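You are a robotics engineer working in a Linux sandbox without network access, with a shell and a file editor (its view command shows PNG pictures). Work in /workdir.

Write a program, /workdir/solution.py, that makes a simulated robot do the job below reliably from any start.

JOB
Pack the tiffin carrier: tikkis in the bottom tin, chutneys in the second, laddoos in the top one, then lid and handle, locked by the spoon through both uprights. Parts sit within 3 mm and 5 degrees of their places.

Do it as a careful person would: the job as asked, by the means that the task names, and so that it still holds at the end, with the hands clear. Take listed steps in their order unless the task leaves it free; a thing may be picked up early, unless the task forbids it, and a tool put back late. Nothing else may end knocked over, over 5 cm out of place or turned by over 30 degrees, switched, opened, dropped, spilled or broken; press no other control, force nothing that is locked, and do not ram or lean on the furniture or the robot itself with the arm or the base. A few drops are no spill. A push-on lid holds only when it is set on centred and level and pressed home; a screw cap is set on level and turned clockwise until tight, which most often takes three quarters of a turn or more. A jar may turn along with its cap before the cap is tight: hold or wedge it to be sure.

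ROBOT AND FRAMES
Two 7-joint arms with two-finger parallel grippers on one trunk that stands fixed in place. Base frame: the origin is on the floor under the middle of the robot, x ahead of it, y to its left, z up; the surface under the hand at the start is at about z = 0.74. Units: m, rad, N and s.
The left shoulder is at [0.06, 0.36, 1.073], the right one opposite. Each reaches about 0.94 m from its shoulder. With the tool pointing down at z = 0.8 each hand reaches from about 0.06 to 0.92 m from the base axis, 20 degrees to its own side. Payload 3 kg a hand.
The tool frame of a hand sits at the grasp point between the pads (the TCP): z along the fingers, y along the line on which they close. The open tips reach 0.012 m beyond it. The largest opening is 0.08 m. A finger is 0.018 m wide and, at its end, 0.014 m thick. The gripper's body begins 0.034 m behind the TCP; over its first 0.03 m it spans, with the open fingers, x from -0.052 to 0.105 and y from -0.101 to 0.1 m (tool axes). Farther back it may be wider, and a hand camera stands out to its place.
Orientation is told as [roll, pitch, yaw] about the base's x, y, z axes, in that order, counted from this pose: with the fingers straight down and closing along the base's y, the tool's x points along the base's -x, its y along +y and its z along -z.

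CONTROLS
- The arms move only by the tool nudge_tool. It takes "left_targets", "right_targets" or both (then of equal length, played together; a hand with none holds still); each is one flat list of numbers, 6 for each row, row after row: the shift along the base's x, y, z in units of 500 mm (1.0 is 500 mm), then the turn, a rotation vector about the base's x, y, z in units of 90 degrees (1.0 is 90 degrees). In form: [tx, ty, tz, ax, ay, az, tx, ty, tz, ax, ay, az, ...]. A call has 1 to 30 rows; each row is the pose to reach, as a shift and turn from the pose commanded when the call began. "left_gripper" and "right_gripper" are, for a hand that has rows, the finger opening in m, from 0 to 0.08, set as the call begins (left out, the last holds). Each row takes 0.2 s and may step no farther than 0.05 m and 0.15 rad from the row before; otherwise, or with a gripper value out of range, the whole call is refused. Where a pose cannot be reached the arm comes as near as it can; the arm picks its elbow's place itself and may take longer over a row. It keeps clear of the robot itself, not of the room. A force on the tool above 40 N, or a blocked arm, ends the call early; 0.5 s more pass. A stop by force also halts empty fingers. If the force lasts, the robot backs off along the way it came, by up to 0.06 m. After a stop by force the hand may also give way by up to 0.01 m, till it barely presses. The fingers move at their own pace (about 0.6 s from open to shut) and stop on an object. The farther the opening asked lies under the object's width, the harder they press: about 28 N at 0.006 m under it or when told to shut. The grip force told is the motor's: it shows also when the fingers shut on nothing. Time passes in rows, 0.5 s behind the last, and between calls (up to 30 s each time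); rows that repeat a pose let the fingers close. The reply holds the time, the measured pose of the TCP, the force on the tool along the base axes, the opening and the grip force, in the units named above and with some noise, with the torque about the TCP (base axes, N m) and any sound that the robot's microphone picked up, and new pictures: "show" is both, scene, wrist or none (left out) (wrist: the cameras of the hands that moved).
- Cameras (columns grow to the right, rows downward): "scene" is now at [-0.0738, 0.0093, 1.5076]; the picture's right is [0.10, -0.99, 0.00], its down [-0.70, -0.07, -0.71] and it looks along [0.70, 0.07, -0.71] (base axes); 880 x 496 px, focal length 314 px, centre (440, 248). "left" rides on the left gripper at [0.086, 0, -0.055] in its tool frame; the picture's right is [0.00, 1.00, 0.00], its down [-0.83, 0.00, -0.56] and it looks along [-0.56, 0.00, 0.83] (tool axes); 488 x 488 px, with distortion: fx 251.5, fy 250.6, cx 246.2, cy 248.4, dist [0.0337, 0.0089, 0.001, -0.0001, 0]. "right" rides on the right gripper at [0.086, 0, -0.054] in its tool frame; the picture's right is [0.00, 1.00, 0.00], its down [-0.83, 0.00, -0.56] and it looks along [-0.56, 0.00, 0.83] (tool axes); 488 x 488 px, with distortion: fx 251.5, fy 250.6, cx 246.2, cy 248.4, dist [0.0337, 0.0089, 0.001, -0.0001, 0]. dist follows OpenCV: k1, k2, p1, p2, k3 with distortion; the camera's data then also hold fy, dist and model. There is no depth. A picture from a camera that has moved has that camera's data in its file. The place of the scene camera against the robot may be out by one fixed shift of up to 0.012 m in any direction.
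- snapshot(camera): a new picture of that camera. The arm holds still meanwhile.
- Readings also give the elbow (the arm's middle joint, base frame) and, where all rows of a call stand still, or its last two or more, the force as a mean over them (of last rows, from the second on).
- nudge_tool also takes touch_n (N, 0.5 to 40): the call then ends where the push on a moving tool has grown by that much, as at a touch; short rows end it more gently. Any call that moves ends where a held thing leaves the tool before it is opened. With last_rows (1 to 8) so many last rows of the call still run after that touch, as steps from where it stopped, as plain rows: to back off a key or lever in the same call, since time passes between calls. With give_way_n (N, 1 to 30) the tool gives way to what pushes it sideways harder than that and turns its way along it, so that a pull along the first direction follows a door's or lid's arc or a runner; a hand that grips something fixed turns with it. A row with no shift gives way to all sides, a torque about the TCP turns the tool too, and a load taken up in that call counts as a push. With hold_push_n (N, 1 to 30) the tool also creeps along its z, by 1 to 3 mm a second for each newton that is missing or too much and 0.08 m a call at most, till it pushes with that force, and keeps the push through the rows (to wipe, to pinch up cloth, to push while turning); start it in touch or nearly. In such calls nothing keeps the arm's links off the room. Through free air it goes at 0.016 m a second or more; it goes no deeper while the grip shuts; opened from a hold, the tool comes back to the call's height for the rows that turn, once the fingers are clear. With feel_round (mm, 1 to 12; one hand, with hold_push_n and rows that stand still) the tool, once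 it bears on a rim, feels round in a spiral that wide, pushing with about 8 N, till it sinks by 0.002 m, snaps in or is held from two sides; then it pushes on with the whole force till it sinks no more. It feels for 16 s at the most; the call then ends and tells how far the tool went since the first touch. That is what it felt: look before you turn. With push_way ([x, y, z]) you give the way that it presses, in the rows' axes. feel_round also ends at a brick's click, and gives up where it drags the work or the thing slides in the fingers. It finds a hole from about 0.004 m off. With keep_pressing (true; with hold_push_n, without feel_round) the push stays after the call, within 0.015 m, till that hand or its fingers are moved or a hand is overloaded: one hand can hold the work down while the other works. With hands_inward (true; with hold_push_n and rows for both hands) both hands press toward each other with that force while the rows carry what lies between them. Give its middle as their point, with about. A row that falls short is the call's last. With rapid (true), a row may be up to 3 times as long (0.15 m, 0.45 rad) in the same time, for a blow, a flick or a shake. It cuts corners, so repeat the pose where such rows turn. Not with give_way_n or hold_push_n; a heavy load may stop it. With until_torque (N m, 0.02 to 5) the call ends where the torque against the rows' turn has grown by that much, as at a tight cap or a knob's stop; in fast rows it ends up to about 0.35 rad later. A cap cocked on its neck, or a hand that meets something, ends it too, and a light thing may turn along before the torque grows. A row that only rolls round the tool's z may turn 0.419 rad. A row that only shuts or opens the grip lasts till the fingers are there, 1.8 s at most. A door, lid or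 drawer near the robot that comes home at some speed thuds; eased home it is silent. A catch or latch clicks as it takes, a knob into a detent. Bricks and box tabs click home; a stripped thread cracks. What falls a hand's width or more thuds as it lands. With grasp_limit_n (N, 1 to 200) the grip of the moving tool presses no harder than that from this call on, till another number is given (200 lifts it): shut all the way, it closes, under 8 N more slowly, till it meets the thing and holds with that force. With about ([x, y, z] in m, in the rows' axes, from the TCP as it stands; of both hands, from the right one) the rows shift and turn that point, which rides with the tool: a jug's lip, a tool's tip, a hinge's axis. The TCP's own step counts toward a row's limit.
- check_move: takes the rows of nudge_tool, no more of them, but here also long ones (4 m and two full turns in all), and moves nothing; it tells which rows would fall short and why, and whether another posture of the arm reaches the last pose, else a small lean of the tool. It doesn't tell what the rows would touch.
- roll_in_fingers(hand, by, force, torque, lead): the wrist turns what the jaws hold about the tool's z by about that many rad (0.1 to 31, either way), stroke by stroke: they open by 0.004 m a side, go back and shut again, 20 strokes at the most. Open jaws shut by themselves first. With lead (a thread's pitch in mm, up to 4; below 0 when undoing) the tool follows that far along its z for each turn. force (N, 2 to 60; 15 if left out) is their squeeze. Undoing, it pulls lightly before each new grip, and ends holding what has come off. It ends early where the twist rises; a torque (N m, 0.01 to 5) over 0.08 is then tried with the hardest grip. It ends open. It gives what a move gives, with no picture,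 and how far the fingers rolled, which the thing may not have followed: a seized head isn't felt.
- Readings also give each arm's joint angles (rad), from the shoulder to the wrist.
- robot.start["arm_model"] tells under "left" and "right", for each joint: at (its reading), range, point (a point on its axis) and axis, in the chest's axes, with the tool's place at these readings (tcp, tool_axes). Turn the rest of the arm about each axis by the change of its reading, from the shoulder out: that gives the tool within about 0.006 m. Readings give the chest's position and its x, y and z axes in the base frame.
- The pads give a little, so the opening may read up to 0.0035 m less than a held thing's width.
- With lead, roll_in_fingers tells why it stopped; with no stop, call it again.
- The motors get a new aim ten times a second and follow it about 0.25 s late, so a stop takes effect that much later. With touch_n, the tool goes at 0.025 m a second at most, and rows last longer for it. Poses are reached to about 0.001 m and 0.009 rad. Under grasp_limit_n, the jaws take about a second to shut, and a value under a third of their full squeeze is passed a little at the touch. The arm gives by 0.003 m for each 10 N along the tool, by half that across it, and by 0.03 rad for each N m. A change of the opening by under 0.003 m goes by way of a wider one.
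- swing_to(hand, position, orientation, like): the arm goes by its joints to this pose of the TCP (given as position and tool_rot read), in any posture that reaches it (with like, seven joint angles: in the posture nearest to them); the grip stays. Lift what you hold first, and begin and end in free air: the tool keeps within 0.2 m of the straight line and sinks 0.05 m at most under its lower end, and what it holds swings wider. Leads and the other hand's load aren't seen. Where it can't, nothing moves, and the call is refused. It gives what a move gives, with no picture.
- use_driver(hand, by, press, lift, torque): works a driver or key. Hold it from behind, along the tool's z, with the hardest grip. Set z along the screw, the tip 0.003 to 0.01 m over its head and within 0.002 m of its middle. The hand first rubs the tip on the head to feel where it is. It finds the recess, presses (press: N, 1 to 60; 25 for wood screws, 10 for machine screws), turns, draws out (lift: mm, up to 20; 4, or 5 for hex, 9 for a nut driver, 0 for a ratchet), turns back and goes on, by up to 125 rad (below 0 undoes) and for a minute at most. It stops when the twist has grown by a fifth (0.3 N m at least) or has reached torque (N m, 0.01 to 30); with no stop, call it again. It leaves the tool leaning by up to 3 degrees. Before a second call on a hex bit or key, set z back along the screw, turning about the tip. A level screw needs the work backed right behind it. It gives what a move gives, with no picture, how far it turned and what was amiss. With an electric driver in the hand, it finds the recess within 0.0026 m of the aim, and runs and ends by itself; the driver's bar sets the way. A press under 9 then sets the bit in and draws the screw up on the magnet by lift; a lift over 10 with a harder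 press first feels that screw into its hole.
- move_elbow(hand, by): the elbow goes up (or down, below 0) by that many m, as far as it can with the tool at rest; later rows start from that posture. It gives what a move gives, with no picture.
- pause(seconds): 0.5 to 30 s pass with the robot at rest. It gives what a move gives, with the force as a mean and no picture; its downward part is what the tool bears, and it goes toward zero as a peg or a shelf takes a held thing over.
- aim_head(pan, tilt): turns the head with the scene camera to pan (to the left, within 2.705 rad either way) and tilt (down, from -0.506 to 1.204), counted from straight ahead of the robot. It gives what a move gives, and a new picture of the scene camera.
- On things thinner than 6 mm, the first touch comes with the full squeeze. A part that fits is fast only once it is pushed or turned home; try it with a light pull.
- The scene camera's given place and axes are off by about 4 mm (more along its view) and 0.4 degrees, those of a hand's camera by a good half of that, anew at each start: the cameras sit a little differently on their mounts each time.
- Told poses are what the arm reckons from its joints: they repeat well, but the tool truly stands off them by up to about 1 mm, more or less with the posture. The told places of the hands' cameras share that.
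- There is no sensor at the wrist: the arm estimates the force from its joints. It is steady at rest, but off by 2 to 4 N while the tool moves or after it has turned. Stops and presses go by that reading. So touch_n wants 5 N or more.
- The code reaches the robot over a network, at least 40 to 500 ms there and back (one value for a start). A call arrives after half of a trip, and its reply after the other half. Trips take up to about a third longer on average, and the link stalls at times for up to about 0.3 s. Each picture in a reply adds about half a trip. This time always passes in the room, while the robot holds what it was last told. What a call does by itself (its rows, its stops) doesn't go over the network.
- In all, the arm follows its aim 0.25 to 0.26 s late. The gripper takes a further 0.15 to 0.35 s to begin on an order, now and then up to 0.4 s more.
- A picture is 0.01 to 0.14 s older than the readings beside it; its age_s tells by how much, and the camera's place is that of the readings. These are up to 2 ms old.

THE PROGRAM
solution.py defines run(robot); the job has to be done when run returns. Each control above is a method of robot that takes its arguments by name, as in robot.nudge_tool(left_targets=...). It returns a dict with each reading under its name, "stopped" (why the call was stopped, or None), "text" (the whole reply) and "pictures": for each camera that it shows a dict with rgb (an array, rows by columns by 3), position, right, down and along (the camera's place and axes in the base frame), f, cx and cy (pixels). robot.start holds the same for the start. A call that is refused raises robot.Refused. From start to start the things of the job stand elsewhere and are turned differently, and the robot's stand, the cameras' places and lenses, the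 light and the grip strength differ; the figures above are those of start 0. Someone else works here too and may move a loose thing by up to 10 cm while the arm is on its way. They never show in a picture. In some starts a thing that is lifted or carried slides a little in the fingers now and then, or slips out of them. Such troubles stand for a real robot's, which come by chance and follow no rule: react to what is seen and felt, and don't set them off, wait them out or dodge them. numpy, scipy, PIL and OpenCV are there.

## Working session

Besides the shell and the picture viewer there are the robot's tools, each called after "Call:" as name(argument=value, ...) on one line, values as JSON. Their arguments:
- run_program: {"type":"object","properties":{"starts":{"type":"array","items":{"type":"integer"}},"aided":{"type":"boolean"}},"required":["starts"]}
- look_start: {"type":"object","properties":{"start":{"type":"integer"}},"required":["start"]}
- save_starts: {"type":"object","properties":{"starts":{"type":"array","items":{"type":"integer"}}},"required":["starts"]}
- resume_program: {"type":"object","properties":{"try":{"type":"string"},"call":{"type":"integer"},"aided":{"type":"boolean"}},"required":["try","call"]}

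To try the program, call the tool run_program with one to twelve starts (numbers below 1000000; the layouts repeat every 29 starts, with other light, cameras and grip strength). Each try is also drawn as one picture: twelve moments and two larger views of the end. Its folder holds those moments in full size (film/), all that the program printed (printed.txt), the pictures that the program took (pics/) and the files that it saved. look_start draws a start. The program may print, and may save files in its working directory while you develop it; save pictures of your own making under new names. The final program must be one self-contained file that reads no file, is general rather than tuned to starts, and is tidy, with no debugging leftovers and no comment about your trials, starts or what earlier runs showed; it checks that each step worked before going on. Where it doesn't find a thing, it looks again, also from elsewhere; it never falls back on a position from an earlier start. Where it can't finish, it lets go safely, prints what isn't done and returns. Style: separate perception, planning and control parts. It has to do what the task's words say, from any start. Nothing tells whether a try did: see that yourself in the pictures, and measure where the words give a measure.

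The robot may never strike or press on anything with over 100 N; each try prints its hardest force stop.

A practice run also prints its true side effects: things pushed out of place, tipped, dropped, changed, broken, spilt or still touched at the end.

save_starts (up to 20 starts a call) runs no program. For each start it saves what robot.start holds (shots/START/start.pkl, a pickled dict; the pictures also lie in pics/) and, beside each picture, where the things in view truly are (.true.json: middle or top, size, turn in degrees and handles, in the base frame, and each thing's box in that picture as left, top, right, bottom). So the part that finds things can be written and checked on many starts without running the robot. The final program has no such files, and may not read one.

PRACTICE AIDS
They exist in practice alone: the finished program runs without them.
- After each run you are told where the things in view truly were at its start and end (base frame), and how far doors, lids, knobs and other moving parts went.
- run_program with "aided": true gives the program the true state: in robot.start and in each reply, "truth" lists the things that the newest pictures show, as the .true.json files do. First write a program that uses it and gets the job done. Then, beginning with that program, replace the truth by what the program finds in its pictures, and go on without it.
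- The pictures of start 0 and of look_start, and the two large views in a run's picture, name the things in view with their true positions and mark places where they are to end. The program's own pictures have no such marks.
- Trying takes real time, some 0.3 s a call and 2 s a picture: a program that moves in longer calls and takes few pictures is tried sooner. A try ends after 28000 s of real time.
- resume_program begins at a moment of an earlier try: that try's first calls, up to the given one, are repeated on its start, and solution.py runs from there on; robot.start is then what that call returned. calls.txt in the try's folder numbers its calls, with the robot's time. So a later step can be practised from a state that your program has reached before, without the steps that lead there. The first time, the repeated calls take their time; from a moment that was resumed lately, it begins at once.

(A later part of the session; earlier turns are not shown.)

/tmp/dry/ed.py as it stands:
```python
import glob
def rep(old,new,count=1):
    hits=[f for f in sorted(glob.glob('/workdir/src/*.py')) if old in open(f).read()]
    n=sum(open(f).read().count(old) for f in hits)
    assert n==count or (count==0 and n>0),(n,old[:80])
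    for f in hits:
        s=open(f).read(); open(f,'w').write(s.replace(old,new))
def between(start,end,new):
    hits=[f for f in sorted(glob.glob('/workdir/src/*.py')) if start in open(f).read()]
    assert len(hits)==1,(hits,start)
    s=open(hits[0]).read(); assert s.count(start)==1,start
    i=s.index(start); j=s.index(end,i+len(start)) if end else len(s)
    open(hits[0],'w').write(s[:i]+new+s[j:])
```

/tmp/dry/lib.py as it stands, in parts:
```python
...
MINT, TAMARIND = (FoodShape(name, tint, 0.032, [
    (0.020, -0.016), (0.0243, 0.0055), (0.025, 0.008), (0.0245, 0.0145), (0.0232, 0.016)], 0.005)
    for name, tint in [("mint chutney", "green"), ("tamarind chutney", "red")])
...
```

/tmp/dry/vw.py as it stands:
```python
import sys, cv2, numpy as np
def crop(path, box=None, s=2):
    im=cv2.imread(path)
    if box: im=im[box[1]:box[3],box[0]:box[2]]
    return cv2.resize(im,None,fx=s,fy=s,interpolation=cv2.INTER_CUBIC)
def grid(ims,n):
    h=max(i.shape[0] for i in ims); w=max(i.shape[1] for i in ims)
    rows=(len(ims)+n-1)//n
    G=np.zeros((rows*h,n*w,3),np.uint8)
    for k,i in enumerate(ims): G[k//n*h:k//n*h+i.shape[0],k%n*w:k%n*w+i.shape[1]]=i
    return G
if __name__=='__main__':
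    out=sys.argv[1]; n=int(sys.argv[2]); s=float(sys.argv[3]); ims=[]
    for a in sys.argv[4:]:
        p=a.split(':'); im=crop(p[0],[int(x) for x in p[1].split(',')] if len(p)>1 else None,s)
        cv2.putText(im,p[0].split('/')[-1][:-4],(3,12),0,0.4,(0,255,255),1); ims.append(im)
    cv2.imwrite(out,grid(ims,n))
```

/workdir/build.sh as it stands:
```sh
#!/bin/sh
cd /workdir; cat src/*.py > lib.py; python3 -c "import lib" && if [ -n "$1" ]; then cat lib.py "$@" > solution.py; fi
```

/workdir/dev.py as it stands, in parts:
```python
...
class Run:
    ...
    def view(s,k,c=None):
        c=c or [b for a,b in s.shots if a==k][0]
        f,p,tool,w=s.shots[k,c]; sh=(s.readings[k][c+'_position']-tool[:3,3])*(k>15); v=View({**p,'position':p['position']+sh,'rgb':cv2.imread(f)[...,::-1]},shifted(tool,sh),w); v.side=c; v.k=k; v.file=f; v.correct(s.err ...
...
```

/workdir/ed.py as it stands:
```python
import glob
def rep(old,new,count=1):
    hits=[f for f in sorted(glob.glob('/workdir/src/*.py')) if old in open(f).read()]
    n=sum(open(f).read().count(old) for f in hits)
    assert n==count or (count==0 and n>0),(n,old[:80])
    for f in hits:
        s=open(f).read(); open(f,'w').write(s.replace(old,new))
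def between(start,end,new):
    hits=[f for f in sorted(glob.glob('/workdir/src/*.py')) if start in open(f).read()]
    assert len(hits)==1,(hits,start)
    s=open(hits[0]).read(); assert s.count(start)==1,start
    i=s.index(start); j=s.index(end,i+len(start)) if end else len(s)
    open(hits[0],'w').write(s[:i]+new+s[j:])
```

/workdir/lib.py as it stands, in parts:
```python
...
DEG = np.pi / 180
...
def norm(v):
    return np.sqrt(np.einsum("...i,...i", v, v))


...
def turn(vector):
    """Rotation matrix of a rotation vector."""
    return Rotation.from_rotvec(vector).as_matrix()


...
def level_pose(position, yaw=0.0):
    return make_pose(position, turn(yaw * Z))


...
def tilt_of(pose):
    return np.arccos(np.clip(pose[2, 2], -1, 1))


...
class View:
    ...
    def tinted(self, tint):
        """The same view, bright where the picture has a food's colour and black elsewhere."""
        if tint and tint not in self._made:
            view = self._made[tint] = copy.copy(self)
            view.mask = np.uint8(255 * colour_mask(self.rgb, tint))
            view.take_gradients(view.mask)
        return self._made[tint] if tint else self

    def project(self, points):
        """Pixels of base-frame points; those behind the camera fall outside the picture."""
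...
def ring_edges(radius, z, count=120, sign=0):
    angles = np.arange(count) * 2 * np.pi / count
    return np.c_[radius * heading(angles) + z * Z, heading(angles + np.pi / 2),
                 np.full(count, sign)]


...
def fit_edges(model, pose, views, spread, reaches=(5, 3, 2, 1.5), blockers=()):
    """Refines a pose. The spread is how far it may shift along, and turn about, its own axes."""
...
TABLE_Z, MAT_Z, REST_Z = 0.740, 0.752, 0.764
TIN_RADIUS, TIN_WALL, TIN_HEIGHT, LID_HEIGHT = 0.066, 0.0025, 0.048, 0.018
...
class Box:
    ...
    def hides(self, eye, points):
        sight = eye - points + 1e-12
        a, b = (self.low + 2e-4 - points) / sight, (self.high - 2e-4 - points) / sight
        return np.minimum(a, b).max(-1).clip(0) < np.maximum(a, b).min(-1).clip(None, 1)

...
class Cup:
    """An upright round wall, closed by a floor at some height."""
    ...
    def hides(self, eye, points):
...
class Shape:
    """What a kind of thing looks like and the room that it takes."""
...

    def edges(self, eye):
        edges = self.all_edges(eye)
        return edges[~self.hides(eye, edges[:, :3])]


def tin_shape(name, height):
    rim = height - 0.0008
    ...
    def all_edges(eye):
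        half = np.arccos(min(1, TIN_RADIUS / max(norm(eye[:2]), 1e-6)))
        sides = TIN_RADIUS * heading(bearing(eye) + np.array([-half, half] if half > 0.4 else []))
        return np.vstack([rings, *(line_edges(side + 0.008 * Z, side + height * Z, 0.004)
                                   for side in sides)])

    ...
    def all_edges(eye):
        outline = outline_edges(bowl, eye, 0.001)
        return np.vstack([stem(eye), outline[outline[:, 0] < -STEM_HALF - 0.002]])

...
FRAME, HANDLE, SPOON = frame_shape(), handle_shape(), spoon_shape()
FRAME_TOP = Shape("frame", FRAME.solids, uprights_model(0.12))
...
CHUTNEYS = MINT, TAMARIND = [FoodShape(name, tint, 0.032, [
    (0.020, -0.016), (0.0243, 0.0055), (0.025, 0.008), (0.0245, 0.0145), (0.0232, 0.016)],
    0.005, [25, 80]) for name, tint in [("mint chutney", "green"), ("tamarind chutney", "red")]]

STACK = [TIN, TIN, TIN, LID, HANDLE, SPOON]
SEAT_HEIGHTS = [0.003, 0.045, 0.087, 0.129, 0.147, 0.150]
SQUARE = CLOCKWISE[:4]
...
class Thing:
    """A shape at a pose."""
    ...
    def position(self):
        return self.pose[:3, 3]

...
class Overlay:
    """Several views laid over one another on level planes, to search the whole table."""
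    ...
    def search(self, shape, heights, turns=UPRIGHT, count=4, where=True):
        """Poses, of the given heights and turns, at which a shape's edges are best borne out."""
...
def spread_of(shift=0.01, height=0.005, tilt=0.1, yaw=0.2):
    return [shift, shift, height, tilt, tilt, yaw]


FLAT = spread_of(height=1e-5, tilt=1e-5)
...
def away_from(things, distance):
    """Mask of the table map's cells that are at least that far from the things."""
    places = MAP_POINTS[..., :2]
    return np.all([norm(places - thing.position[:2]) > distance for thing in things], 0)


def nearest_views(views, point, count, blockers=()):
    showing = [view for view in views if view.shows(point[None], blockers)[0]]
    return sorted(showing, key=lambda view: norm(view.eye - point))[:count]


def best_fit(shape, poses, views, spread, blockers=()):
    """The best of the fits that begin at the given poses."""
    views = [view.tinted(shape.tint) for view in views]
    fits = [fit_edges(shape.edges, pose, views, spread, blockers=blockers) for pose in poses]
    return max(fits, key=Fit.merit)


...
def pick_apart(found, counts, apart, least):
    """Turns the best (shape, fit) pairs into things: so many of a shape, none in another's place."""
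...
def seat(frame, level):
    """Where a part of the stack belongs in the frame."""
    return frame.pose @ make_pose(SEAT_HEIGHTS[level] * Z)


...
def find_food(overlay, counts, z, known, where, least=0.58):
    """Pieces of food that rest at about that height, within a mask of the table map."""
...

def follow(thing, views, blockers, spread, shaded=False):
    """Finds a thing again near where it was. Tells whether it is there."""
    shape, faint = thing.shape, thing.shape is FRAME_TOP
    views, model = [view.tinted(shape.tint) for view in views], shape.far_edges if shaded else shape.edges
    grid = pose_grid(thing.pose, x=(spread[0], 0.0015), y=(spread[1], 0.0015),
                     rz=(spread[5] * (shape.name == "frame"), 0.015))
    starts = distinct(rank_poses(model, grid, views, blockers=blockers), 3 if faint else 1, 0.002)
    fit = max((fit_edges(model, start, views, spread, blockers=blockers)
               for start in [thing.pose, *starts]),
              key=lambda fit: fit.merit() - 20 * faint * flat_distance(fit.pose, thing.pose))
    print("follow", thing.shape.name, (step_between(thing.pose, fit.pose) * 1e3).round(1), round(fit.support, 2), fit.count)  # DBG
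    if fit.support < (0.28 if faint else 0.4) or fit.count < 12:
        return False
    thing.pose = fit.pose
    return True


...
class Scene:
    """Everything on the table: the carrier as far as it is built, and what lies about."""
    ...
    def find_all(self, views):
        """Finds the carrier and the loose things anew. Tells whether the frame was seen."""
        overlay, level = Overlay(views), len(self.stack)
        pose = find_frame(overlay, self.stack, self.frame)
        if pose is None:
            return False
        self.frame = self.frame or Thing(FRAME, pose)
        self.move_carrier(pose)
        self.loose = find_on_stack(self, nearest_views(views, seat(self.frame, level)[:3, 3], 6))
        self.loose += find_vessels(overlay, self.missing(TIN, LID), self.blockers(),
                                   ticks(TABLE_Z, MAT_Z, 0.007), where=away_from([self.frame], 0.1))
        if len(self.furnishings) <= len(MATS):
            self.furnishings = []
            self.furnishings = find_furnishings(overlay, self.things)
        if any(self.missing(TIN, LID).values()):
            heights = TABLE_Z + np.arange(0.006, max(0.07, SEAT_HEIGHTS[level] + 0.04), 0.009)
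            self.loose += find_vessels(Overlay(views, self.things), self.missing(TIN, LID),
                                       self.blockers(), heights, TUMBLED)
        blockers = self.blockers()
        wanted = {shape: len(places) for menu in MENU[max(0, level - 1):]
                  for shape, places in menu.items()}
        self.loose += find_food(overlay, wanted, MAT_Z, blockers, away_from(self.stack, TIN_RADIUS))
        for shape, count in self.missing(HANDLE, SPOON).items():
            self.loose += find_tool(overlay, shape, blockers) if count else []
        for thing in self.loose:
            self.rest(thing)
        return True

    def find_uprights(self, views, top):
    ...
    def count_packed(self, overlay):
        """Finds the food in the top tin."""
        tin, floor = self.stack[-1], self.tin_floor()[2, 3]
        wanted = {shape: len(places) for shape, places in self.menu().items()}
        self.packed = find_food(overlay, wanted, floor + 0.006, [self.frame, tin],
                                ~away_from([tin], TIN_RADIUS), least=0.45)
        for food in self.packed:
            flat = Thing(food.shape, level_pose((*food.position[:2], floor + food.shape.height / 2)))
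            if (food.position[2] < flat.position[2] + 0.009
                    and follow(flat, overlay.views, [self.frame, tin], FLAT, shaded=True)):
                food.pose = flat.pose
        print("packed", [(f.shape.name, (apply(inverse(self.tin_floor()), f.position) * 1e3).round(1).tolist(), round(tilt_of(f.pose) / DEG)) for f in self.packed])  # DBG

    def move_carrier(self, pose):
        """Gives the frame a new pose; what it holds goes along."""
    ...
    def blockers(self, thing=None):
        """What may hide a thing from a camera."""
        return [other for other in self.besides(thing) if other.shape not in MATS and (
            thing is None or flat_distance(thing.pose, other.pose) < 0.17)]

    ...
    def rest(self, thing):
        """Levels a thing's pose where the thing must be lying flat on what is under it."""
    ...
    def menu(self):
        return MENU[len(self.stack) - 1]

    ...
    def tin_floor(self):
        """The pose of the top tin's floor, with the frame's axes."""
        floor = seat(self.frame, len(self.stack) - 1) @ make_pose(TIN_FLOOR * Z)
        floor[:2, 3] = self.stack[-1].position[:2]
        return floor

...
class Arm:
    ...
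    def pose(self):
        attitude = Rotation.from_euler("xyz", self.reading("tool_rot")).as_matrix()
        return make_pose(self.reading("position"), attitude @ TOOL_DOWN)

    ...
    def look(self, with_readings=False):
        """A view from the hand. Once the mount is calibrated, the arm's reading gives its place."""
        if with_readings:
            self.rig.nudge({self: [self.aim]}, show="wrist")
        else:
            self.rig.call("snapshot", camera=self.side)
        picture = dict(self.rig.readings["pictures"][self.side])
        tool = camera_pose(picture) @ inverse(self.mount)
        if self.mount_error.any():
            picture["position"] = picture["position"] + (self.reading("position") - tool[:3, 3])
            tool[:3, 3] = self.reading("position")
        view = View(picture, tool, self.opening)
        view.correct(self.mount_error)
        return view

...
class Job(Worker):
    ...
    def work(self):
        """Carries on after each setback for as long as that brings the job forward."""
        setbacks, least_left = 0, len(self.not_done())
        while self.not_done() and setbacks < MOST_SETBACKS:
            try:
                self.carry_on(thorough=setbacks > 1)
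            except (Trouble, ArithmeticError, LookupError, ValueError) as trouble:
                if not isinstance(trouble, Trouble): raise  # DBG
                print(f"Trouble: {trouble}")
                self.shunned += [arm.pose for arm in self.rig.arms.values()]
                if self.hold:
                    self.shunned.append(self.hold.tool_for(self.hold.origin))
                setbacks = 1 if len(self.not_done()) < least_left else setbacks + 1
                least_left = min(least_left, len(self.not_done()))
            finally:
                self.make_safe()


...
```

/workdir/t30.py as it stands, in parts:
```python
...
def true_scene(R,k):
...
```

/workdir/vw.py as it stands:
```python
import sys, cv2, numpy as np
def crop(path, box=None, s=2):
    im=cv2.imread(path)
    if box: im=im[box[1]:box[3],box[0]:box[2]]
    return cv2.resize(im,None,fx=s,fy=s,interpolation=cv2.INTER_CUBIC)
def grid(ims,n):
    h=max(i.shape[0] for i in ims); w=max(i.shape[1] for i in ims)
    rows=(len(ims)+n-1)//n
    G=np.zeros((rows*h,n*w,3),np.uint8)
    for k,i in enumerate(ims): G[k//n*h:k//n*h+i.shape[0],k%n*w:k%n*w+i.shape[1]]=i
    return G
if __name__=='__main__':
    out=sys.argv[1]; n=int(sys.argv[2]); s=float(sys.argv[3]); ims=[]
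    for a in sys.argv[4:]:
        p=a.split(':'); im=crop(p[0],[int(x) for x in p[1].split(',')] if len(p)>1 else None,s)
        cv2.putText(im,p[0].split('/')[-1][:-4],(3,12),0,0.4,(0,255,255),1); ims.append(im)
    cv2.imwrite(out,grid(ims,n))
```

```bash
cd /workdir && cat dev.py t30.py t43.py cr.py dr.py | cut -c1-220
```

```text
from lib import *
import lib, json, glob, pickle, os, time
from vw import grid
np.set_printoptions(precision=4,suppress=True,linewidth=160)
def pic(path):
    j=json.load(open(path[:-4]+'.json')); j['rgb']=cv2.imread(path)[...,::-1]; return j
def startd(s): return pickle.load(open(f'shots/{s}/start.pkl','rb'))
def tool_of(d,c): return make_pose(d[c+'_position'],Rotation.from_euler('xyz',d[c+'_tool_rot']).as_matrix()@TOOL_DOWN)
def oldview(name,opening=0.0799,cal=True):
    if not name.endswith('.png'):
        r,n=name.split('/'); name=glob.glob(f'runs/{r}_*/pics/{n}*.png')[0]
    side=name[:-4].split('_')[-1]; d=startd(1)
    mount=inverse(tool_of(d,side))@View(d['pictures'][side]).told
    v=View(pic(name),None,opening); v.tool=v.told@inverse(mount); v.side=side
    if cal: v.correct(pickle.load(open('delta1.pkl','rb'))[side])
    return v
def draw(v,edges_list,s=2,box=None,pad=15):
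    im=cv2.resize(v.rgb[...,::-1],None,fx=s,fy=s,interpolation=cv2.INTER_CUBIC); allp=[]
    for k,e in enumerate(edges_list):
        if len(e)==0: continue
        uv=v.project(e[:,:3]); allp.append(uv)
        for u in uv: cv2.circle(im,tuple(np.round(((u+0.5)*s-0.5)*4).astype(int)),3,[(0,0,255),(0,255,0),(255,0,255),(255,255,0),(0,255,255)][k%5],-1,cv2.LINE_AA,2)
    if box=='auto' and allp:
        p=np.vstack(allp); lo=np.clip(p.min(0)-pad,0,v.size-10); hi=np.clip(p.max(0)+pad,10,v.size); box=[*lo,*hi]
    if box is not None and box!='auto':
        b=(np.array(box)*s).astype(int); im=im[b[1]:b[3],b[0]:b[2]]
    return np.ascontiguousarray(im)

def rundir(r):
    if os.path.isdir(str(r)): return r
    n,s=str(r).split('/') if '/' in str(r) else (str(r),'*')
    return sorted(glob.glob(f'runs/{int(n):03d}_start{s}'))[0]
class Run:
    def __init__(s,r,cal=True,ncal=6):
        s.dir=rundir(r); s.log=pickle.load(open(s.dir+'/log.pkl','rb')); s.shots={}; rd={}
        files={c:sorted(glob.glob(f'{s.dir}/pics/*_{c}.png'),key=lambda p:int(os.path.basename(p).split('_')[0])) for c in('left','right','scene')}
        s.readings=[]; s.mount={}
        for c in files: files[c]=files[c][max(0,len(files[c])-sum(c in (e[2].get('pictures') or {}) for e in s.log)):]
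        for k,(name,kw,rep) in enumerate(s.log):
            rd={**rd,**rep}; s.readings.append(rd)
            for c,p in (rep.get('pictures') or {}).items():
                f=files[c].pop(0) if files[c] else None
                if c!='scene':
                    told=camera_pose(p)
                    if k==0: s.mount[c]=inverse(tool_of(rd,c))@told
                    s.shots[k,c]=(f,p,told@inverse(s.mount[c]),rd[c+'_width'])
        s.err={'left':np.zeros(6),'right':np.zeros(6)}
        if cal:
            f=s.dir+'/mount.pkl'
            if not os.path.exists(f): pickle.dump({c:calibrate_mount([s.view(*k) for k in s.shots if k[1]==c][:ncal]) for c in s.err},open(f,'wb'))
            s.err=pickle.load(open(f,'rb'))
    def view(s,k,c=None):
        c=c or [b for a,b in s.shots if a==k][0]
        f,p,tool,w=s.shots[k,c]; sh=(s.readings[k][c+'_position']-tool[:3,3])*(k>15); v=View({**p,'position':p['position']+sh,'rgb':cv2.imread(f)[...,::-1]},shifted(tool,sh),w); v.side=c; v.k=k; v.file=f; v.correct(s.err
    def views(s,last=10**9): return [s.view(*k) for k in s.shots if k[0]<=last]
    def truth(s,last=10**9):
        out=[]
        for name,kw,rep in s.log[:last+1]:
            for t in rep.get('truth') or []:
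                if not any(o['name']==t['name'] and norm(np.array(o['centre'])-t['centre'])<0.012 for o in out): out.append(t)
        return out
SURVEYS=[0,2,5,10,11,13,17,18,21,25]
def ortho(v,z,x=(0.45,1.05),y=(-0.55,0.8),res=0.002,img=None):
    gx,gy=np.meshgrid(np.arange(x[1],x[0],-res),np.arange(y[1],y[0],-res),indexing='ij')
    P=np.dstack([gx,gy,np.full(gx.shape,z)]); px=v.project(P)
    return v.sample(v.rgb if img is None else img,px), v.sample(v.free,px)>250
def calls(R,a,b,side=None):
    for k in range(a,min(b+1,len(R.log))):
        n,kw,rep=R.log[k]; rd=R.readings[k]
        s=side or ('left' if 'left_targets' in kw or kw.get('camera')=='left' else 'right')
        print(k,n[:5],s[0],*[f"{a.split('_')[-1 if 'grip' in a or 'targ' in a else 0][:5]}={(round(b,4) if isinstance(b,float) else b) if 'targets' not in a else len(b)//6}" for a,b in kw.items() if a!='camera'],rd[s+'_p
"""frame fits at all inspections vs truth"""
from dev import *
import sys,re
lib.print=lambda *a:0
KIND={'tiffin tin':(TIN,.024),'shallow tiffin lid':(LID,.009),'carrying handle':(HANDLE,.023)}
def true_scene(R,k):
    T=[]
    for kk in range(k,-1,-1):
        T=R.log[kk][2].get('truth') or []
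        if any(t['name']=='tiffin frame' for t in T): break
    f=[t for t in T if t['name']=='tiffin frame'][0]; S=Scene(); yaw=f['yaw']%180
    S.frame=Thing(FRAME,level_pose((*f['centre'][:2],.74),yaw*DEG))
    near=[t for t in T if norm(np.subtract(t['centre'],f['centre'])[:2])<0.008 and t['name'] in KIND]
    S.stack=sorted([Thing(KIND[t['name']][0],level_pose(t['centre']-KIND[t['name']][1]*Z,t['yaw']*DEG)) for t in near],key=lambda t:t.position[2])
    return S
def inspections(r):
    R=Run(r)
    for k,n in re.findall(r'\[(\d+)\] follow frame .* (\d+)\n',open(R.dir+'/printed.txt').read()):
        k=int(k); sh=[s for s in R.shots if s[0]<=k][-3:]
        if int(n)<400 or len({s[1] for s in sh})>1 or k-sh[0][0]>9: continue
        V=[R.view(*s) for s in sh]
        yield k,V,true_scene(R,k)
if __name__=='__main__':
  for r in sys.argv[1:]:
    for k,V,S in inspections(r):
        B=S.stack; P=S.frame.pose; out=[]
        rng=np.random.default_rng(0)
        for i in range(7):
            d=np.r_[rng.uniform(-4,4,2)*1e-3,0,0,0,rng.uniform(-.04,.04)]*(i>0)
            f=Thing(FRAME,stepped(P,d)); follow(f,V,B,STANDING_FLAT); s=fit_edges(FRAME.edges,f.pose,V,STANDING_FLAT,(1.5,),B).support
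            e=step_between(P,f.pose)*1e3; out.append(f"{e[0]:.0f},{e[1]:.0f},{e[5]:.0f} {s:.2f}".replace(' 0.',' .'))
        print(r,k,V[0].side[0],len(B),' | '.join(out),flush=True)
"""first survey of runs vs truth"""
from t30 import *
for r in sys.argv[1:]:
    R=Run(r); V=[R.view(*s) for s in R.shots if 0<s[0]<=16][:10]
    S=Scene(); t=time.process_time(); S.find_all(V); t=time.process_time()-t
    T=[x for x in R.truth(16) if any(n in x['name'] for n in('tikki','laddoo','chutney'))]; o=[]
    F=[f for f in S.loose if f.shape.tint]
    for f in F:
        m=min(T,key=lambda x:norm(x['centre']-f.position)); d=norm(m['centre']-f.position)*1e3
        if d>2.5 or f.shape.name not in m['name'] or abs(m['tilt']-tilt_of(f.pose)/DEG)>5 or m['tilt']>3: o.append((f.shape.name,m['name'] if f.shape.name not in m['name'] else '',round(d),m['tilt'],round(tilt_of(f.pose)
    print(r,round(t),len(S.loose),len(F),o,flush=True)
"""cr.py half size RUN a b x,y,z [RUN a b x,y,z ...]: crops round a point"""
from dev import *
import sys
h,s=float(sys.argv[1]),int(sys.argv[2]); A=sys.argv[3:]; rows=[]; n=1200//s
for r,a,b,p in zip(A[::4],A[1::4],A[2::4],A[3::4]):
    R=Run(r); P=np.array(p.split(','),float); ims=[]
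    for v in nearest_views([R.view(*q) for q in R.shots if int(a)<=q[0]<=int(b)],P,n):
        u=v.project(P[None])[0]; w=int(2*h*251/((P-v.eye)@v.pose[:3,2])); im=cv2.getRectSubPix(v.rgb,(w,w),tuple(u))[::-1,::-1,::-1]
        im=cv2.resize(im,(s,s),interpolation=cv2.INTER_CUBIC); cv2.putText(im,str(v.k),(2,12),0,0.4,(0,255,255)); ims.append(im)
    rows.append(np.hstack((ims+[np.zeros((s,s,3),np.uint8)]*n)[:n]))
cv2.imwrite('v/a.png',np.vstack(rows))
"""drops: how they landed"""
from dev import *
import re,sys
for d in sorted(glob.glob(f'runs/{int(sys.argv[1]):03d}_*')):
    txt=open(d+'/printed.txt').read(); log=pickle.load(open(d+'/log.pkl','rb')); o=[]
    for k,name,p in re.findall(r'\[(\d+)\] DROP (\w+) \[(.*)\]',txt):
        k=int(k); p=np.array(p.split(),float)
        old=[t['centre'] for e in log[:k] for t in e[2].get('truth') or [] if name in t['name'].split()]
        T=[t for e in log[k+3:k+22] for t in e[2].get('truth') or [] if name in t['name'].split() and 'board' not in t['name']]
        t=min(T,key=lambda t:norm((t['centre']-p)[:2])+0.1*(min([norm(np.subtract(c,t['centre'])) for c in old],default=1)<0.002),default=None)
        o.append(f"{k} {name} z{p[2]:.2f}"+(f" > {t['centre']} t{t['tilt']}" if t else ''))
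    print(d[5:],' | '.join(o))
```

```bash
cd /workdir && for n in 014 015 016 017 018 019 020 021 022 023 027 028; do for d in runs/${n}_start*; do [ -f $d/printed.txt ] && echo "$(basename $d): $(grep -E 'Trouble' $d/printed.txt | sed -E 's/Trouble: //' | cut -c1-60 | head -5 | tr '\n' '|')"; done; done
```

```text
014_start0: [310] the frame is not where it was|[371] the left arm fell 0.077 m short|
014_start3: [261] the laddoo met something on its way into the tin|[383] the left arm fell 0.015 m short|[385] the left arm fell 0.013 m short|[387] the left arm fell 0.013 m short|[389] the left arm fell 0.013 m short|
014_start4: [243] the laddoo is not in the fingers|[365] the left arm fell 0.019 m short|[367] the left arm fell 0.016 m short|[369] the left arm fell 0.016 m short|[371] the left arm fell 0.016 m short|
014_start5: [121] the right arm was stopped in row 7 (right hand): the h|[377] the right arm was stopped in row 1 (right hand): the h|[398] there is no tin in reach|[417] the handle is not to be seen|[436] the handle is not to be seen|
015_start21:     raise Trouble(f"the {self.side} arm fell {self.miss(path|<run_path>.the left arm fell 0.037 m short|
016_start1: [46] the handle is not in the fingers|
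017_start10: [32] the right arm was stopped in row 19 (right hand): the f|[48] the right arm was stopped in row 13 (right hand): the f|[49] Trouble while making safe: the right arm was stopped in|[51] Trouble while making safe: the right arm was stopped in|[79] the right arm was stopped in row 15 (right hand): the f|
017_start11: [31] the laddoo is not where it was put|[105] the tikki is not where it was|[210] the left arm was stopped in row 10 (left hand): the he|[244] the left arm was stopped in row 5 (left hand): the hel|[368] the right arm fell 0.067 m short|
017_start13: [37] the tin is not where it was|[239] the right arm fell 0.007 m short|[263] the right arm fell 0.033 m short|[294] the right arm fell 0.025 m short|[325] the right arm fell 0.025 m short|
017_start2: [18] the frame is not where it was|[138] the tikki is not where it was put|[224] the left arm fell 0.137 m short|[250] the left arm fell 0.136 m short|[288] the left arm fell 0.136 m short|
018_start13: 
019_start10: [207] the mint chutney is not in the fingers|[291] the mint chutney lies amiss in the fingers|[326] the mint chutney lies amiss in the fingers|[374] the mint chutney lies amiss in the fingers|[474] the tin is not where it was|
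019_start11: [84] the right arm was stopped in row 8 (right hand): the he|[360] the tin is not where it was|[384] the frame is not where it was|[420] the frame is not where it was|[456] the frame is not where it was|
019_start13: [300] the frame is not where it was|[324] the frame is not where it was|[361] the frame is not where it was|[397] the frame is not where it was|[432] the frame is not where it was|
019_start2: [68] the tikki lies amiss in the fingers|[252] the tamarind chutney is not where it was|[283] the mint chutney lies amiss in the fingers|[332] the mint chutney lies amiss in the fingers|[381] the mint chutney lies amiss in the fingers|
020_start10: 
020_start11: [187] the tamarind chutney is not in the fingers|[363] the uprights are not where they were|
020_start13: [467] the spoon does not come to its place|
020_start2: [37] the frame is not where it was|[271] the tamarind chutney is not where it was|[517] the spoon is not in the uprights|
021_start0: [118] the tikki is not where it was|
021_start1: [67] the right arm was stopped in row 20 (right hand): the h|[340] the lid is not in the fingers|
021_start3: 
021_start4: 
021_start5: [128] the left arm was stopped in row 5 (left hand): the hel|
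021_start6: 
021_start7: 
021_start8: 
022_start1: [257] the left arm was stopped in row 5 (left hand): the hel|
023_start12: 
023_start3: [94] the tikki is not in the fingers|
023_start4: 
023_start7: 
023_start8: [68] the tikki is not in the fingers|[125] no hand can bring the tikki to its place|[333] the left arm was stopped in row 15 (left hand): the he|[375] no hand can bring the laddoo to its place|[399] no hand can bring the laddoo to its place|
023_start9: 
027_start14: 
027_start15: [255] the left arm was stopped in row 5 (left hand): the hel|[323] the left arm was stopped in row 7 (left hand): the hel|
027_start16: [34] the frame is not where it was|
027_start17: 
027_start18: [198] the tin is not where it was|
027_start19: [49] the tikki is not where it was|[393] the spoon does not go into the hole|
028_start20: 
028_start21: [211] the left arm was stopped in row 8 (left hand): the hel|
028_start22: [81] the right arm was stopped in row 5 (right hand): the he|[238] the right arm was stopped in row 5 (right hand): the h|[475] the spoon is not seated|
028_start23: 
028_start24: 
028_start25: [34] the frame is not where it was|
```

```bash
cd /workdir && cat > t50.py <<'E'
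from dev import *
rows=[]
for r,a,b,P,tint in [('29/27',300,345,(0.65,0.01,0.756),None),('29/31',450,500,(0.648,-0.026,0.768),None)]:
    R=Run(r); P=np.array(P)
    T=[t for e in R.log[a:b] for t in e[2].get('truth') or [] if 'chutney' in t['name'] and t['tilt']>150]; print(T[0])
    tint='green' if 'mint' in T[0]['name'] else 'red'
    ims=[];ms=[]
    for v in nearest_views([R.view(*q) for q in R.shots if a<=q[0]<=b],P,8):
        u=v.project(P[None])[0]; w=int(2*0.04*251/((P-v.eye)@v.pose[:3,2]))
        f=lambda im:cv2.resize(cv2.getRectSubPix(im,(w,w),tuple(u)),(140,140),interpolation=cv2.INTER_CUBIC)
        ims.append(f(v.rgb)[...,::-1]); ms.append(np.dstack([f(v.tinted(tint).mask)]*3))
    rows+=[np.hstack(ims),np.hstack(ms)]
cv2.imwrite('v/a.png',np.vstack(rows))
E
python3 t50.py
```

```text
{'name': 'tamarind chutney', 'centre': [0.65, 0.01, 0.756], 'size': [0.05, 0.05, 0.032], 'yaw': -162.0, 'tilt': 180, 'foot_top_z': [0.74, 0.772]}
{'name': 'tamarind chutney', 'centre': [0.648, -0.026, 0.768], 'size': [0.05, 0.05, 0.032], 'yaw': 38.0, 'tilt': 180, 'foot_top_z': [0.752, 0.784]}
```

View /workdir/v/a.png

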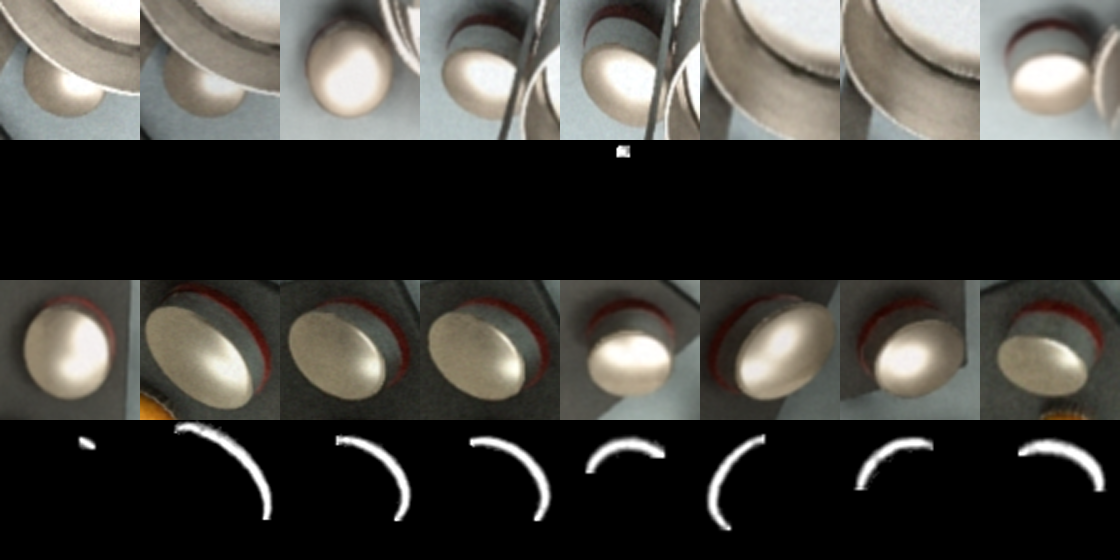

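```bash
cd /workdir && cat > e.py <<'E'
from ed import *
rep('''    def edges(self, eye):
        edges = self.all_edges(eye)
        return edges[~self.hides(eye, edges[:, :3])]
''','''    def edges(self, eye):
        edges = self.all_edges(eye)
        return edges[~self.hides(eye, edges[:, :3])]

    far_edges = edges
''')
rep('''("tamarind chutney", "red")]]
''','''("tamarind chutney", "red")]]
POT_RINGS = np.vstack([ring_edges(0.022, -0.016, 60), ring_edges(0.0245, 0.0145, 30)])
UPTURNED_POT = Shape("pot", [Cup(0.0218, -0.0158, 0.014, -0.0158)], lambda eye: POT_RINGS)
''')
rep('''def follow(thing, views, blockers, spread, shaded=False):
    """Finds a thing again near where it was. Tells whether it is there."""
    shape, faint = thing.shape, thing.shape is FRAME_TOP
''','''def find_upturned(overlay, shape, floors, known, where):
    """A chutney that stands on its lid, and so shows next to nothing of its colour."""
    heights = np.array(floors) + shape.height / 2
    fits = [best_fit(UPTURNED_POT, [pose], nearest_views(overlay.views, pose[:3, 3], 6, known),
                     spread_of(height=0.002, tilt=0.05, yaw=1e-3), known)
            for pose in overlay.search(UPTURNED_POT, heights, [turn(np.pi * X)], 5, where)]
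    print("upturned", [(f.pose[:3, 3].round(3).tolist(), round(float(f.support), 2), f.count) for f in fits])  # DBG
    return pick_apart([(shape, fit) for fit in fits], {shape: 1}, 0, 0.55)


def follow(thing, views, blockers, spread, shaded=False):
    """Finds a thing again near where it was. Tells whether it is there."""
    shape, faint = thing.shape, thing.shape is FRAME_TOP
    if shape in CHUTNEYS and tilt_of(thing.pose) > 150 * DEG:
        shape = UPTURNED_POT
''')
rep('''        for thing in self.loose:
            self.rest(thing)
        return True
''','''        self.loose += self.find_lost_pot(overlay, [TABLE_Z, MAT_Z], away_from(self.stack, TIN_RADIUS))
        for thing in self.loose:
            self.rest(thing)
        return True

    def find_lost_pot(self, overlay, floors, where):
        """A chutney that is yet to be packed, and that its colour has not given away."""
        food = [thing for thing in self.things if thing.shape.tint]
        for shape in CHUTNEYS * (len(self.stack) <= 2):
            if all(piece.shape is not shape for piece in food):
                return find_upturned(overlay, shape, floors, self.blockers(),
                                     where & away_from(food, 0.03))
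        return []
''')
rep('''                food.pose = flat.pose
''','''                food.pose = flat.pose
        if MINT in wanted:
            self.packed += self.find_lost_pot(overlay, [floor], inside)
''')
rep('''        self.packed = find_food(overlay, wanted, floor + 0.006, [self.frame, tin],
                                ~away_from([tin], TIN_RADIUS), least=0.45)
''','''        inside = ~away_from([tin], TIN_RADIUS)
        self.packed = find_food(overlay, wanted, floor + 0.006, [self.frame, tin], inside, least=0.45)
''')
E
python3 e.py && ./build.sh && cat > t51.py <<'E'
"""survey replay: t51.py RUN lastcall level"""
from dev import *
import sys,re
def survey_views(R,k):
    sh=[s for s in R.shots if s[0]<=k]; out=[]
    for s in sh[::-1]:
        if out and out[-1][0]-s[0]>3 or R.log[s[0]][0]!='snapshot': break
        out.append(s)
    n=18 if len(out)>=18 else 10
    return [R.view(*s) for s in out[:n]]
def replay(r,k,level):
    R=Run(r); V=survey_views(R,k); S=Scene()
    f=[t for e in R.log[max(0,k-14):k+1] for t in e[2].get('truth') or [] if t['name']=='tiffin frame'][-1]
    S.frame=Thing(FRAME,level_pose((*f['centre'][:2],.74),f['yaw']%180*DEG)); S.stack=[Thing(STACK[i],seat(S.frame,i)) for i in range(level)]
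    t=time.process_time(); S.find_all(V); print(r,k,len(V),'views',round(time.process_time()-t),'s')
    return R,V,S
if __name__=='__main__':
    A=sys.argv[1:]
    for r,k,level in zip(A[::3],A[1::3],A[2::3]):
        R,V,S=replay(r,int(k),int(level))
        print([(t.shape.name[:4],t.position.round(3).tolist(),round(tilt_of(t.pose)/DEG)) for t in S.loose])
E
grep -h "\] scene" runs/029_start27/printed.txt | cut -c1-8 | tr '\n' ' '; echo; grep -h "\] scene" runs/029_start31/printed.txt | cut -c1-8| tr '\n' ' ';  echo; grep -h "\] scene" runs/029_start28/printed.txt | cut -c1-8| tr '\n' ' '; echo; grep -h "\] scene" runs/029_start29/printed.txt | cut -c1-8| tr '\n' ' '
```

```text
[15] sce [134] sc [183] sc [300] sc [336] sc [372] sc [408] sc [445] sc [481] sc 
[15] sce [109] sc [146] sc [189] sc [319] sc [397] sc [447] sc [484] sc [520] sc [556] sc [593] sc 
[15] sce [82] sce [171] sc [216] sc [277] sc [329] sc [387] sc [423] sc [476] sc [604] sc [666] sc [702] sc [738] sc [774] sc [811] sc [847] sc 
[15] sce [78] sce [118] sc [158] sc [199] sc [240] sc [281] sc 
```

```bash
cd /workdir && (python3 t51.py 29/27 300 2 29/27 336 2 > o1.txt &  python3 t51.py 29/31 447 2 29/31 484 2 > o2.txt; wait); cat o1.txt o2.txt | grep -v "^frames\|^on stack" | cut -c1-420
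```

```text
upturned [([0.65, 0.01, 0.754], 0.69, 333), ([0.468, 0.218, 0.754], 0.22, 234), ([0.972, -0.12, 0.756], 0.0, 0), ([0.533, -0.121, 0.755], 0.19, 314), ([0.469, 0.623, 0.768], 0.23, 168)]
29/27 300 10 views 21 s
[('tin', [0.626, 0.27, 0.752], 0), ('lid', [0.839, 0.443, 0.752], 0), ('ladd', [0.661, -0.333, 0.768], 0), ('ladd', [0.666, -0.181, 0.768], 0), ('ladd', [0.664, -0.257, 0.768], 0), ('ladd', [0.596, -0.099, 0.768], 0), ('hand', [0.746, -0.268, 0.764], 0), ('spoo', [0.823, -0.246, 0.76], 1), ('mint', [0.65, 0.01, 0.754], 178)]
upturned [([0.65, 0.01, 0.754], 0.68, 413), ([0.492, 0.619, 0.755], 0.19, 238), ([0.536, 0.389, 0.755], 0.16, 470), ([0.568, -0.361, 0.755], 0.14, 391), ([0.49, -0.352, 0.768], 0.19, 242)]
29/27 336 18 views 28 s
[('tin', [0.626, 0.27, 0.752], 0), ('lid', [0.838, 0.443, 0.752], 0), ('ladd', [0.596, -0.099, 0.768], 0), ('ladd', [0.661, -0.333, 0.768], 0), ('ladd', [0.666, -0.181, 0.768], 0), ('ladd', [0.664, -0.257, 0.768], 0), ('hand', [0.746, -0.267, 0.764], 0), ('spoo', [0.821, -0.246, 0.763], 0), ('mint', [0.65, 0.01, 0.754], 179)]
upturned [([0.648, -0.026, 0.766], 0.76, 470), ([0.494, 0.626, 0.769], 0.15, 233), ([0.492, -0.333, 0.757], 0.2, 233), ([0.42, 0.67, 0.756], 0.34, 53), ([0.493, -0.412, 0.768], 0.15, 158)]
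29/31 447 18 views 28 s
[('tin', [0.861, 0.309, 0.752], 0), ('lid', [0.879, 0.506, 0.752], 0), ('ladd', [0.716, -0.197, 0.768], 0), ('ladd', [0.718, -0.121, 0.768], 0), ('ladd', [0.709, -0.065, 0.768], 0), ('ladd', [0.706, -0.252, 0.768], 0), ('hand', [0.798, -0.207, 0.764], 0), ('spoo', [0.874, -0.184, 0.762], 0), ('mint', [0.648, -0.026, 0.766], 178)]
upturned [([0.648, -0.026, 0.766], 0.73, 470), ([0.464, 0.634, 0.756], 0.14, 201), ([0.491, -0.333, 0.758], 0.2, 235), ([0.422, 0.385, 0.768], 0.2, 224), ([0.493, -0.411, 0.768], 0.13, 156)]
29/31 484 18 views 29 s
[('tin', [0.861, 0.309, 0.752], 0), ('lid', [0.88, 0.506, 0.752], 0), ('ladd', [0.718, -0.121, 0.768], 0), ('ladd', [0.706, -0.252, 0.768], 0), ('ladd', [0.716, -0.197, 0.768], 0), ('ladd', [0.709, -0.066, 0.768], 0), ('hand', [0.798, -0.206, 0.764], 0), ('spoo', [0.874, -0.184, 0.762], 0), ('mint', [0.648, -0.026, 0.766], 178)]
```

```bash
cd /workdir && cat > t52.py <<'E'
"""in-tin free fits vs truth"""
from t30 import *
for r in sys.argv[1:]:
    R=Run(r); o=[]
    for k in re.findall(r'\[(\d+)\] packed \[\(',open(R.dir+'/printed.txt').read()):
        k=int(k); sh=[s for s in R.shots if s[0]<=k][-3:]; V=[R.view(*s) for s in sh]; S=true_scene(R,k)
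        if not 0<len(S.stack)<=3: continue
        tin=S.stack[-1]; floor=S.tin_floor()[2,3]
        F=find_food(Overlay(V),{s:len(p) for s,p in S.menu().items()},floor+0.006,[S.frame,tin],~away_from([tin],TIN_RADIUS),least=0.45)
        T=[t for e in R.log[k-6:k+1] for t in e[2].get('truth') or [] if any(n in t['name'] for n in('tikki','laddoo','chutney'))]
        for f in F:
            m=min(T,key=lambda x:norm(x['centre']-f.position))
            flat=fit_edges(f.shape.edges,level_pose((*f.position[:2],floor+f.shape.height/2)),[v.tinted(f.shape.tint) for v in V],FLAT,blockers=[S.frame,tin])
            tl=tilt_of(f.pose)/DEG; dz=(f.position[2]-floor-f.shape.height/2)*1e3
            if tl>20 or m['tilt']>4 or abs(dz)>4: o.append(f"{k} {f.shape.name[:3]} t{tl:.0f}/{m['tilt']} dz{dz:.0f} s{f.fit.support:.2f}/{flat.support:.2f}")
    print(r,' | '.join(o),flush=True)
E
(python3 t52.py 27/14 27/15 27/16 27/17 27/18 27/19 29/26 29/27 29/28 21/0 21/1 21/5 21/6 > o1.txt &  python3 t52.py 28/20 28/21 28/22 28/23 28/24 28/25 29/31 29/32 23/12 23/3 23/4 23/7 23/9 > o2.txt; wait); cat o1.txt o2.txt | cut -c1-600
```

```text
27/14 129 tik t30/0 dz0 s0.68/0.57 | 129 tik t35/0 dz-0 s0.64/0.52 | 129 tik t43/0 dz-0 s0.63/0.50 | 129 tik t41/0 dz-1 s0.61/0.50 | 207 tam t14/0 dz4 s0.67/0.63
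27/15 146 tik t35/0 dz-4 s0.78/0.53 | 146 tik t46/0 dz-3 s0.77/0.53 | 146 tik t31/0 dz-3 s0.74/0.53 | 146 tik t34/0 dz-3 s0.66/0.46 | 352 lad t34/0 dz-1 s0.81/0.66 | 374 lad t33/0 dz-1 s0.77/0.62
27/16 160 tik t43/0 dz-2 s0.70/0.52 | 160 tik t48/0 dz-1 s0.69/0.53 | 160 tik t33/0 dz-1 s0.69/0.58 | 160 tik t26/0 dz1 s0.69/0.58
27/17 164 tik t24/0 dz1 s0.74/0.65 | 164 tik t41/0 dz-3 s0.73/0.56 | 164 tik t37/0 dz-4 s0.69/0.49 | 164 tik t34/0 dz-1 s0.66/0.57 | 239 min t13/0 dz4 s0.81/0.70 | 239 tam t13/0 dz4 s0.80/0.74 | 334 lad t34/0 dz-1 s0.79/0.66
27/18 227 tik t38/0 dz-4 s0.77/0.60 | 227 tik t37/0 dz-3 s0.72/0.60 | 227 tik t31/0 dz-2 s0.72/0.58 | 249 tik t25/0 dz-0 s0.73/0.70 | 249 tik t21/0 dz-2 s0.71/0.61 | 249 tik t23/0 dz-1 s0.69/0.65 | 310 tam t12/0 dz4 s0.74/0.72 | 400 lad t30/0 dz-1 s0.78/0.73
27/19 140 tik t41/0 dz-4 s0.78/0.55 | 140 tik t42/0 dz-2 s0.67/0.49 | 140 tik t31/0 dz-2 s0.67/0.48 | 140 tik t28/0 dz-2 s0.65/0.50 | 202 tam t13/0 dz4 s0.75/0.65 | 202 min t12/0 dz4 s0.74/0.67 | 294 lad t43/0 dz-0 s0.69/0.65
29/26 314 tik t32/0 dz-4 s0.75/0.53 | 314 tik t24/0 dz0 s0.68/0.50 | 314 tik t41/0 dz-3 s0.59/0.45 | 350 tik t23/0 dz-4 s0.74/0.55 | 350 tik t47/0 dz-4 s0.68/0.47 | 350 tik t23/0 dz-2 s0.67/0.57 | 385 tik t41/0 dz-3 s0.75/0.52 | 385 tik t53/0 dz-3 s0.69/0.46 | 385 tik t27/0 dz-1 s0.65/0.54 | 421 tik t44/0 dz-3 s0.77/0.51 | 421 tik t32/0 dz-2 s0.68/0.56 | 421 tik t50/0 dz-2 s0.66/0.45 | 456 tik t53/0 dz-4 s0.80/0.50 | 456 tik t27/0 dz0 s0.65/0.49 | 494 tik t47/0 dz-3 s0.75/0.53 | 494 tik t33/0 dz-2 s0.67/0.50 | 494 tik t53/0 dz-3 s0.67/0.44
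29/27 142 tik t44/0 dz-2 s0.78/0.57 | 142 tik t50/0 dz-1 s0.73/0.55 | 191 tik t43/0 dz-2 s0.72/0.59 | 191 tik t36/0 dz-1 s0.67/0.55 | 232 tik t41/0 dz-3 s0.68/0.49 | 232 tik t23/0 dz2 s0.67/0.56 | 232 tik t20/0 dz3 s0.66/0.55 | 232 tik t34/0 dz0 s0.66/0.56 | 344 min t13/0 dz4 s0.75/0.70 | 380 min t13/0 dz4 s0.75/0.67 | 453 min t13/0 dz5 s0.72/0.67
29/28 89 tik t25/0 dz0 s0.74/0.66 | 140 tik t33/0 dz-2 s0.74/0.63 | 140 tik t21/0 dz-4 s0.71/0.56
21/0 141 tik t47/0 dz-2 s0.73/0.61 | 141 tik t24/0 dz-0 s0.70/0.64 | 141 tik t38/0 dz-2 s0.67/0.58 | 164 tik t45/0 dz-1 s0.73/0.61 | 164 tik t30/0 dz-0 s0.71/0.66 | 164 tik t28/0 dz-0 s0.70/0.66 | 164 tik t39/0 dz-2 s0.68/0.58 | 333 lad t32/0 dz0 s0.84/0.78
21/1 94 tik t39/180 dz-3 s0.76/0.60 | 160 tik t41/180 dz-2 s0.67/0.51 | 160 tik t34/0 dz-0 s0.66/0.59 | 160 tik t38/0 dz-1 s0.65/0.52 | 160 tik t32/0 dz-0 s0.63/0.55
21/5 155 tik t24/0 dz-3 s0.81/0.60 | 155 tik t28/0 dz-2 s0.74/0.63 | 177 tik t46/0 dz-2 s0.70/0.52 | 177 tik t34/0 dz-0 s0.62/0.48 | 177 tik t40/0 dz-2 s0.60/0.50 | 177 tik t22/0 dz2 s0.58/0.46 | 333 lad t22/0 dz-0 s0.78/0.68
21/6 158 tik t38/0 dz-2 s0.69/0.51 | 158 tik t37/0 dz-1 s0.64/0.50 | 158 tik t55/0 dz-5 s0.64/0.44 | 158 tik t33/0 dz-1 s0.58/0.47 | 310 lad t38/0 dz1 s0.70/0.56
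28/20 140 tik t50/0 dz-2 s0.70/0.53 | 140 tik t33/0 dz-0 s0.69/0.61 | 140 tik t25/0 dz1 s0.64/0.61 | 201 tam t13/0 dz5 s0.73/0.69
28/21 178 tik t31/0 dz-1 s0.68/0.59 | 178 tik t22/0 dz1 s0.67/0.59 | 178 tik t39/0 dz-1 s0.67/0.59
28/22 193 tik t40/0 dz-3 s0.71/0.53 | 193 tik t32/0 dz-2 s0.65/0.50 | 193 tik t26/0 dz2 s0.64/0.50 | 193 tik t47/0 dz-3 s0.64/0.46 | 266 min t13/0 dz4 s0.73/0.66 | 289 tam t12/0 dz5 s0.71/0.64 | 380 lad t37/0 dz-0 s0.71/0.61
28/23 145 tik t32/0 dz-1 s0.72/0.66 | 145 tik t30/0 dz-2 s0.68/0.55 | 145 tik t29/0 dz-1 s0.66/0.59 | 335 lad t39/0 dz-0 s0.77/0.67
28/24 143 tik t49/0 dz-2 s0.69/0.47 | 143 tik t44/0 dz-3 s0.67/0.48 | 143 tik t33/0 dz-1 s0.65/0.50 | 143 tik t33/0 dz-0 s0.61/0.51 | 295 lad t35/0 dz-1 s0.71/0.63 | 295 lad t34/0 dz-2 s0.66/0.55
28/25 186 tik t35/0 dz-1 s0.63/0.50 | 186 tik t22/0 dz5 s0.60/0.46 | 186 tik t26/0 dz1 s0.58/0.48 | 353 lad t37/0 dz-1 s0.74/0.61 | 353 lad t20/0 dz-1 s0.72/0.52
29/31 116 tik t50/0 dz-4 s0.74/0.50 | 154 tik t42/0 dz-2 s0.76/0.53 | 197 tik t43/0 dz-3 s0.76/0.53 | 219 tik t42/0 dz-3 s0.65/0.47 | 287 tik t32/0 dz-1 s0.72/0.56 | 287 tik t23/0 dz-0 s0.65/0.53 | 287 tik t39/0 dz-3 s0.63/0.43 | 404 min t13/0 dz4 s0.73/0.67 | 455 min t13/0 dz4 s0.72/0.67 | 564 min t13/0 dz4 s0.73/0.71 | 601 min t13/0 dz4 s0.74/0.68
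29/32 127 tik t31/0 dz-3 s0.79/0.62 | 179 tik t32/0 dz-2 s0.75/0.62 | 179 tik t34/0 dz-2 s0.75/0.62 | 211 tik t31/0 dz-3 s0.81/0.63 | 211 tik t37/0 dz-3 s0.75/0.63 | 234 tik t33/0 dz-1 s0.71/0.61 | 234 tik t22/0 dz4 s0.68/0.57 | 274 tik t32/0 dz-2 s0.74/0.60 | 274 tik t39/0 dz-3 s0.70/0.55 | 274 tik t26/0 dz5 s0.55/0.45 | 310 tik t33/0 dz-1 s0.75/0.64 | 310 tik t45/0 dz-2 s0.66/0.57 | 310 tik t16/0 dz6 s0.53/0.42 | 347 tik t32/0 dz-2 s0.73/0.59 | 347 tik t21/0 dz2 s0.68/0.55 | 347 tik t38/0 dz-4 s0.63/0.42 | 383 tik t32/0 dz-2 s0.74/0.56 | 383 tik t22/0 dz2 s0.69/0.52 | 383 tik t41/0 dz-2 s0.6
23/12 151 tik t26/0 dz0 s0.69/0.62 | 151 tik t32/0 dz-1 s0.68/0.61 | 151 tik t43/0 dz-1 s0.68/0.54 | 151 tik t33/0 dz-2 s0.67/0.56 | 211 tam t12/0 dz4 s0.72/0.68 | 302 lad t36/0 dz1 s0.71/0.55 | 302 lad t32/0 dz-0 s0.69/0.57 | 302 lad t14/0 dz4 s0.59/0.47
23/3 122 tik t35/0 dz-2 s0.72/0.59 | 174 tik t25/0 dz1 s0.69/0.57 | 174 tik t32/0 dz-1 s0.68/0.56 | 174 tik t30/0 dz0 s0.59/0.46
23/4 125 tik t33/0 dz-2 s0.71/0.62 | 125 tik t34/0 dz-1 s0.71/0.64 | 125 tik t25/0 dz-0 s0.70/0.65 | 125 tik t32/0 dz-2 s0.69/0.59 | 278 lad t32/0 dz0 s0.85/0.79
23/7 157 tik t35/0 dz-1 s0.70/0.61 | 157 tik t47/0 dz-2 s0.69/0.55 | 157 tik t38/0 dz-1 s0.68/0.48 | 157 tik t36/0 dz-1 s0.65/0.54 | 235 min t12/0 dz4 s0.74/0.67 | 235 tam t13/0 dz4 s0.73/0.68 | 326 lad t36/0 dz-2 s0.72/0.70
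23/9 161 tik t40/0 dz-2 s0.71/0.56 | 161 tik t29/0 dz-2 s0.71/0.59 | 161 tik t32/0 dz-1 s0.69/0.61 | 329 lad t30/0 dz-0 s0.76/0.72 | 329 lad t33/0 dz-1 s0.74/0.61
```

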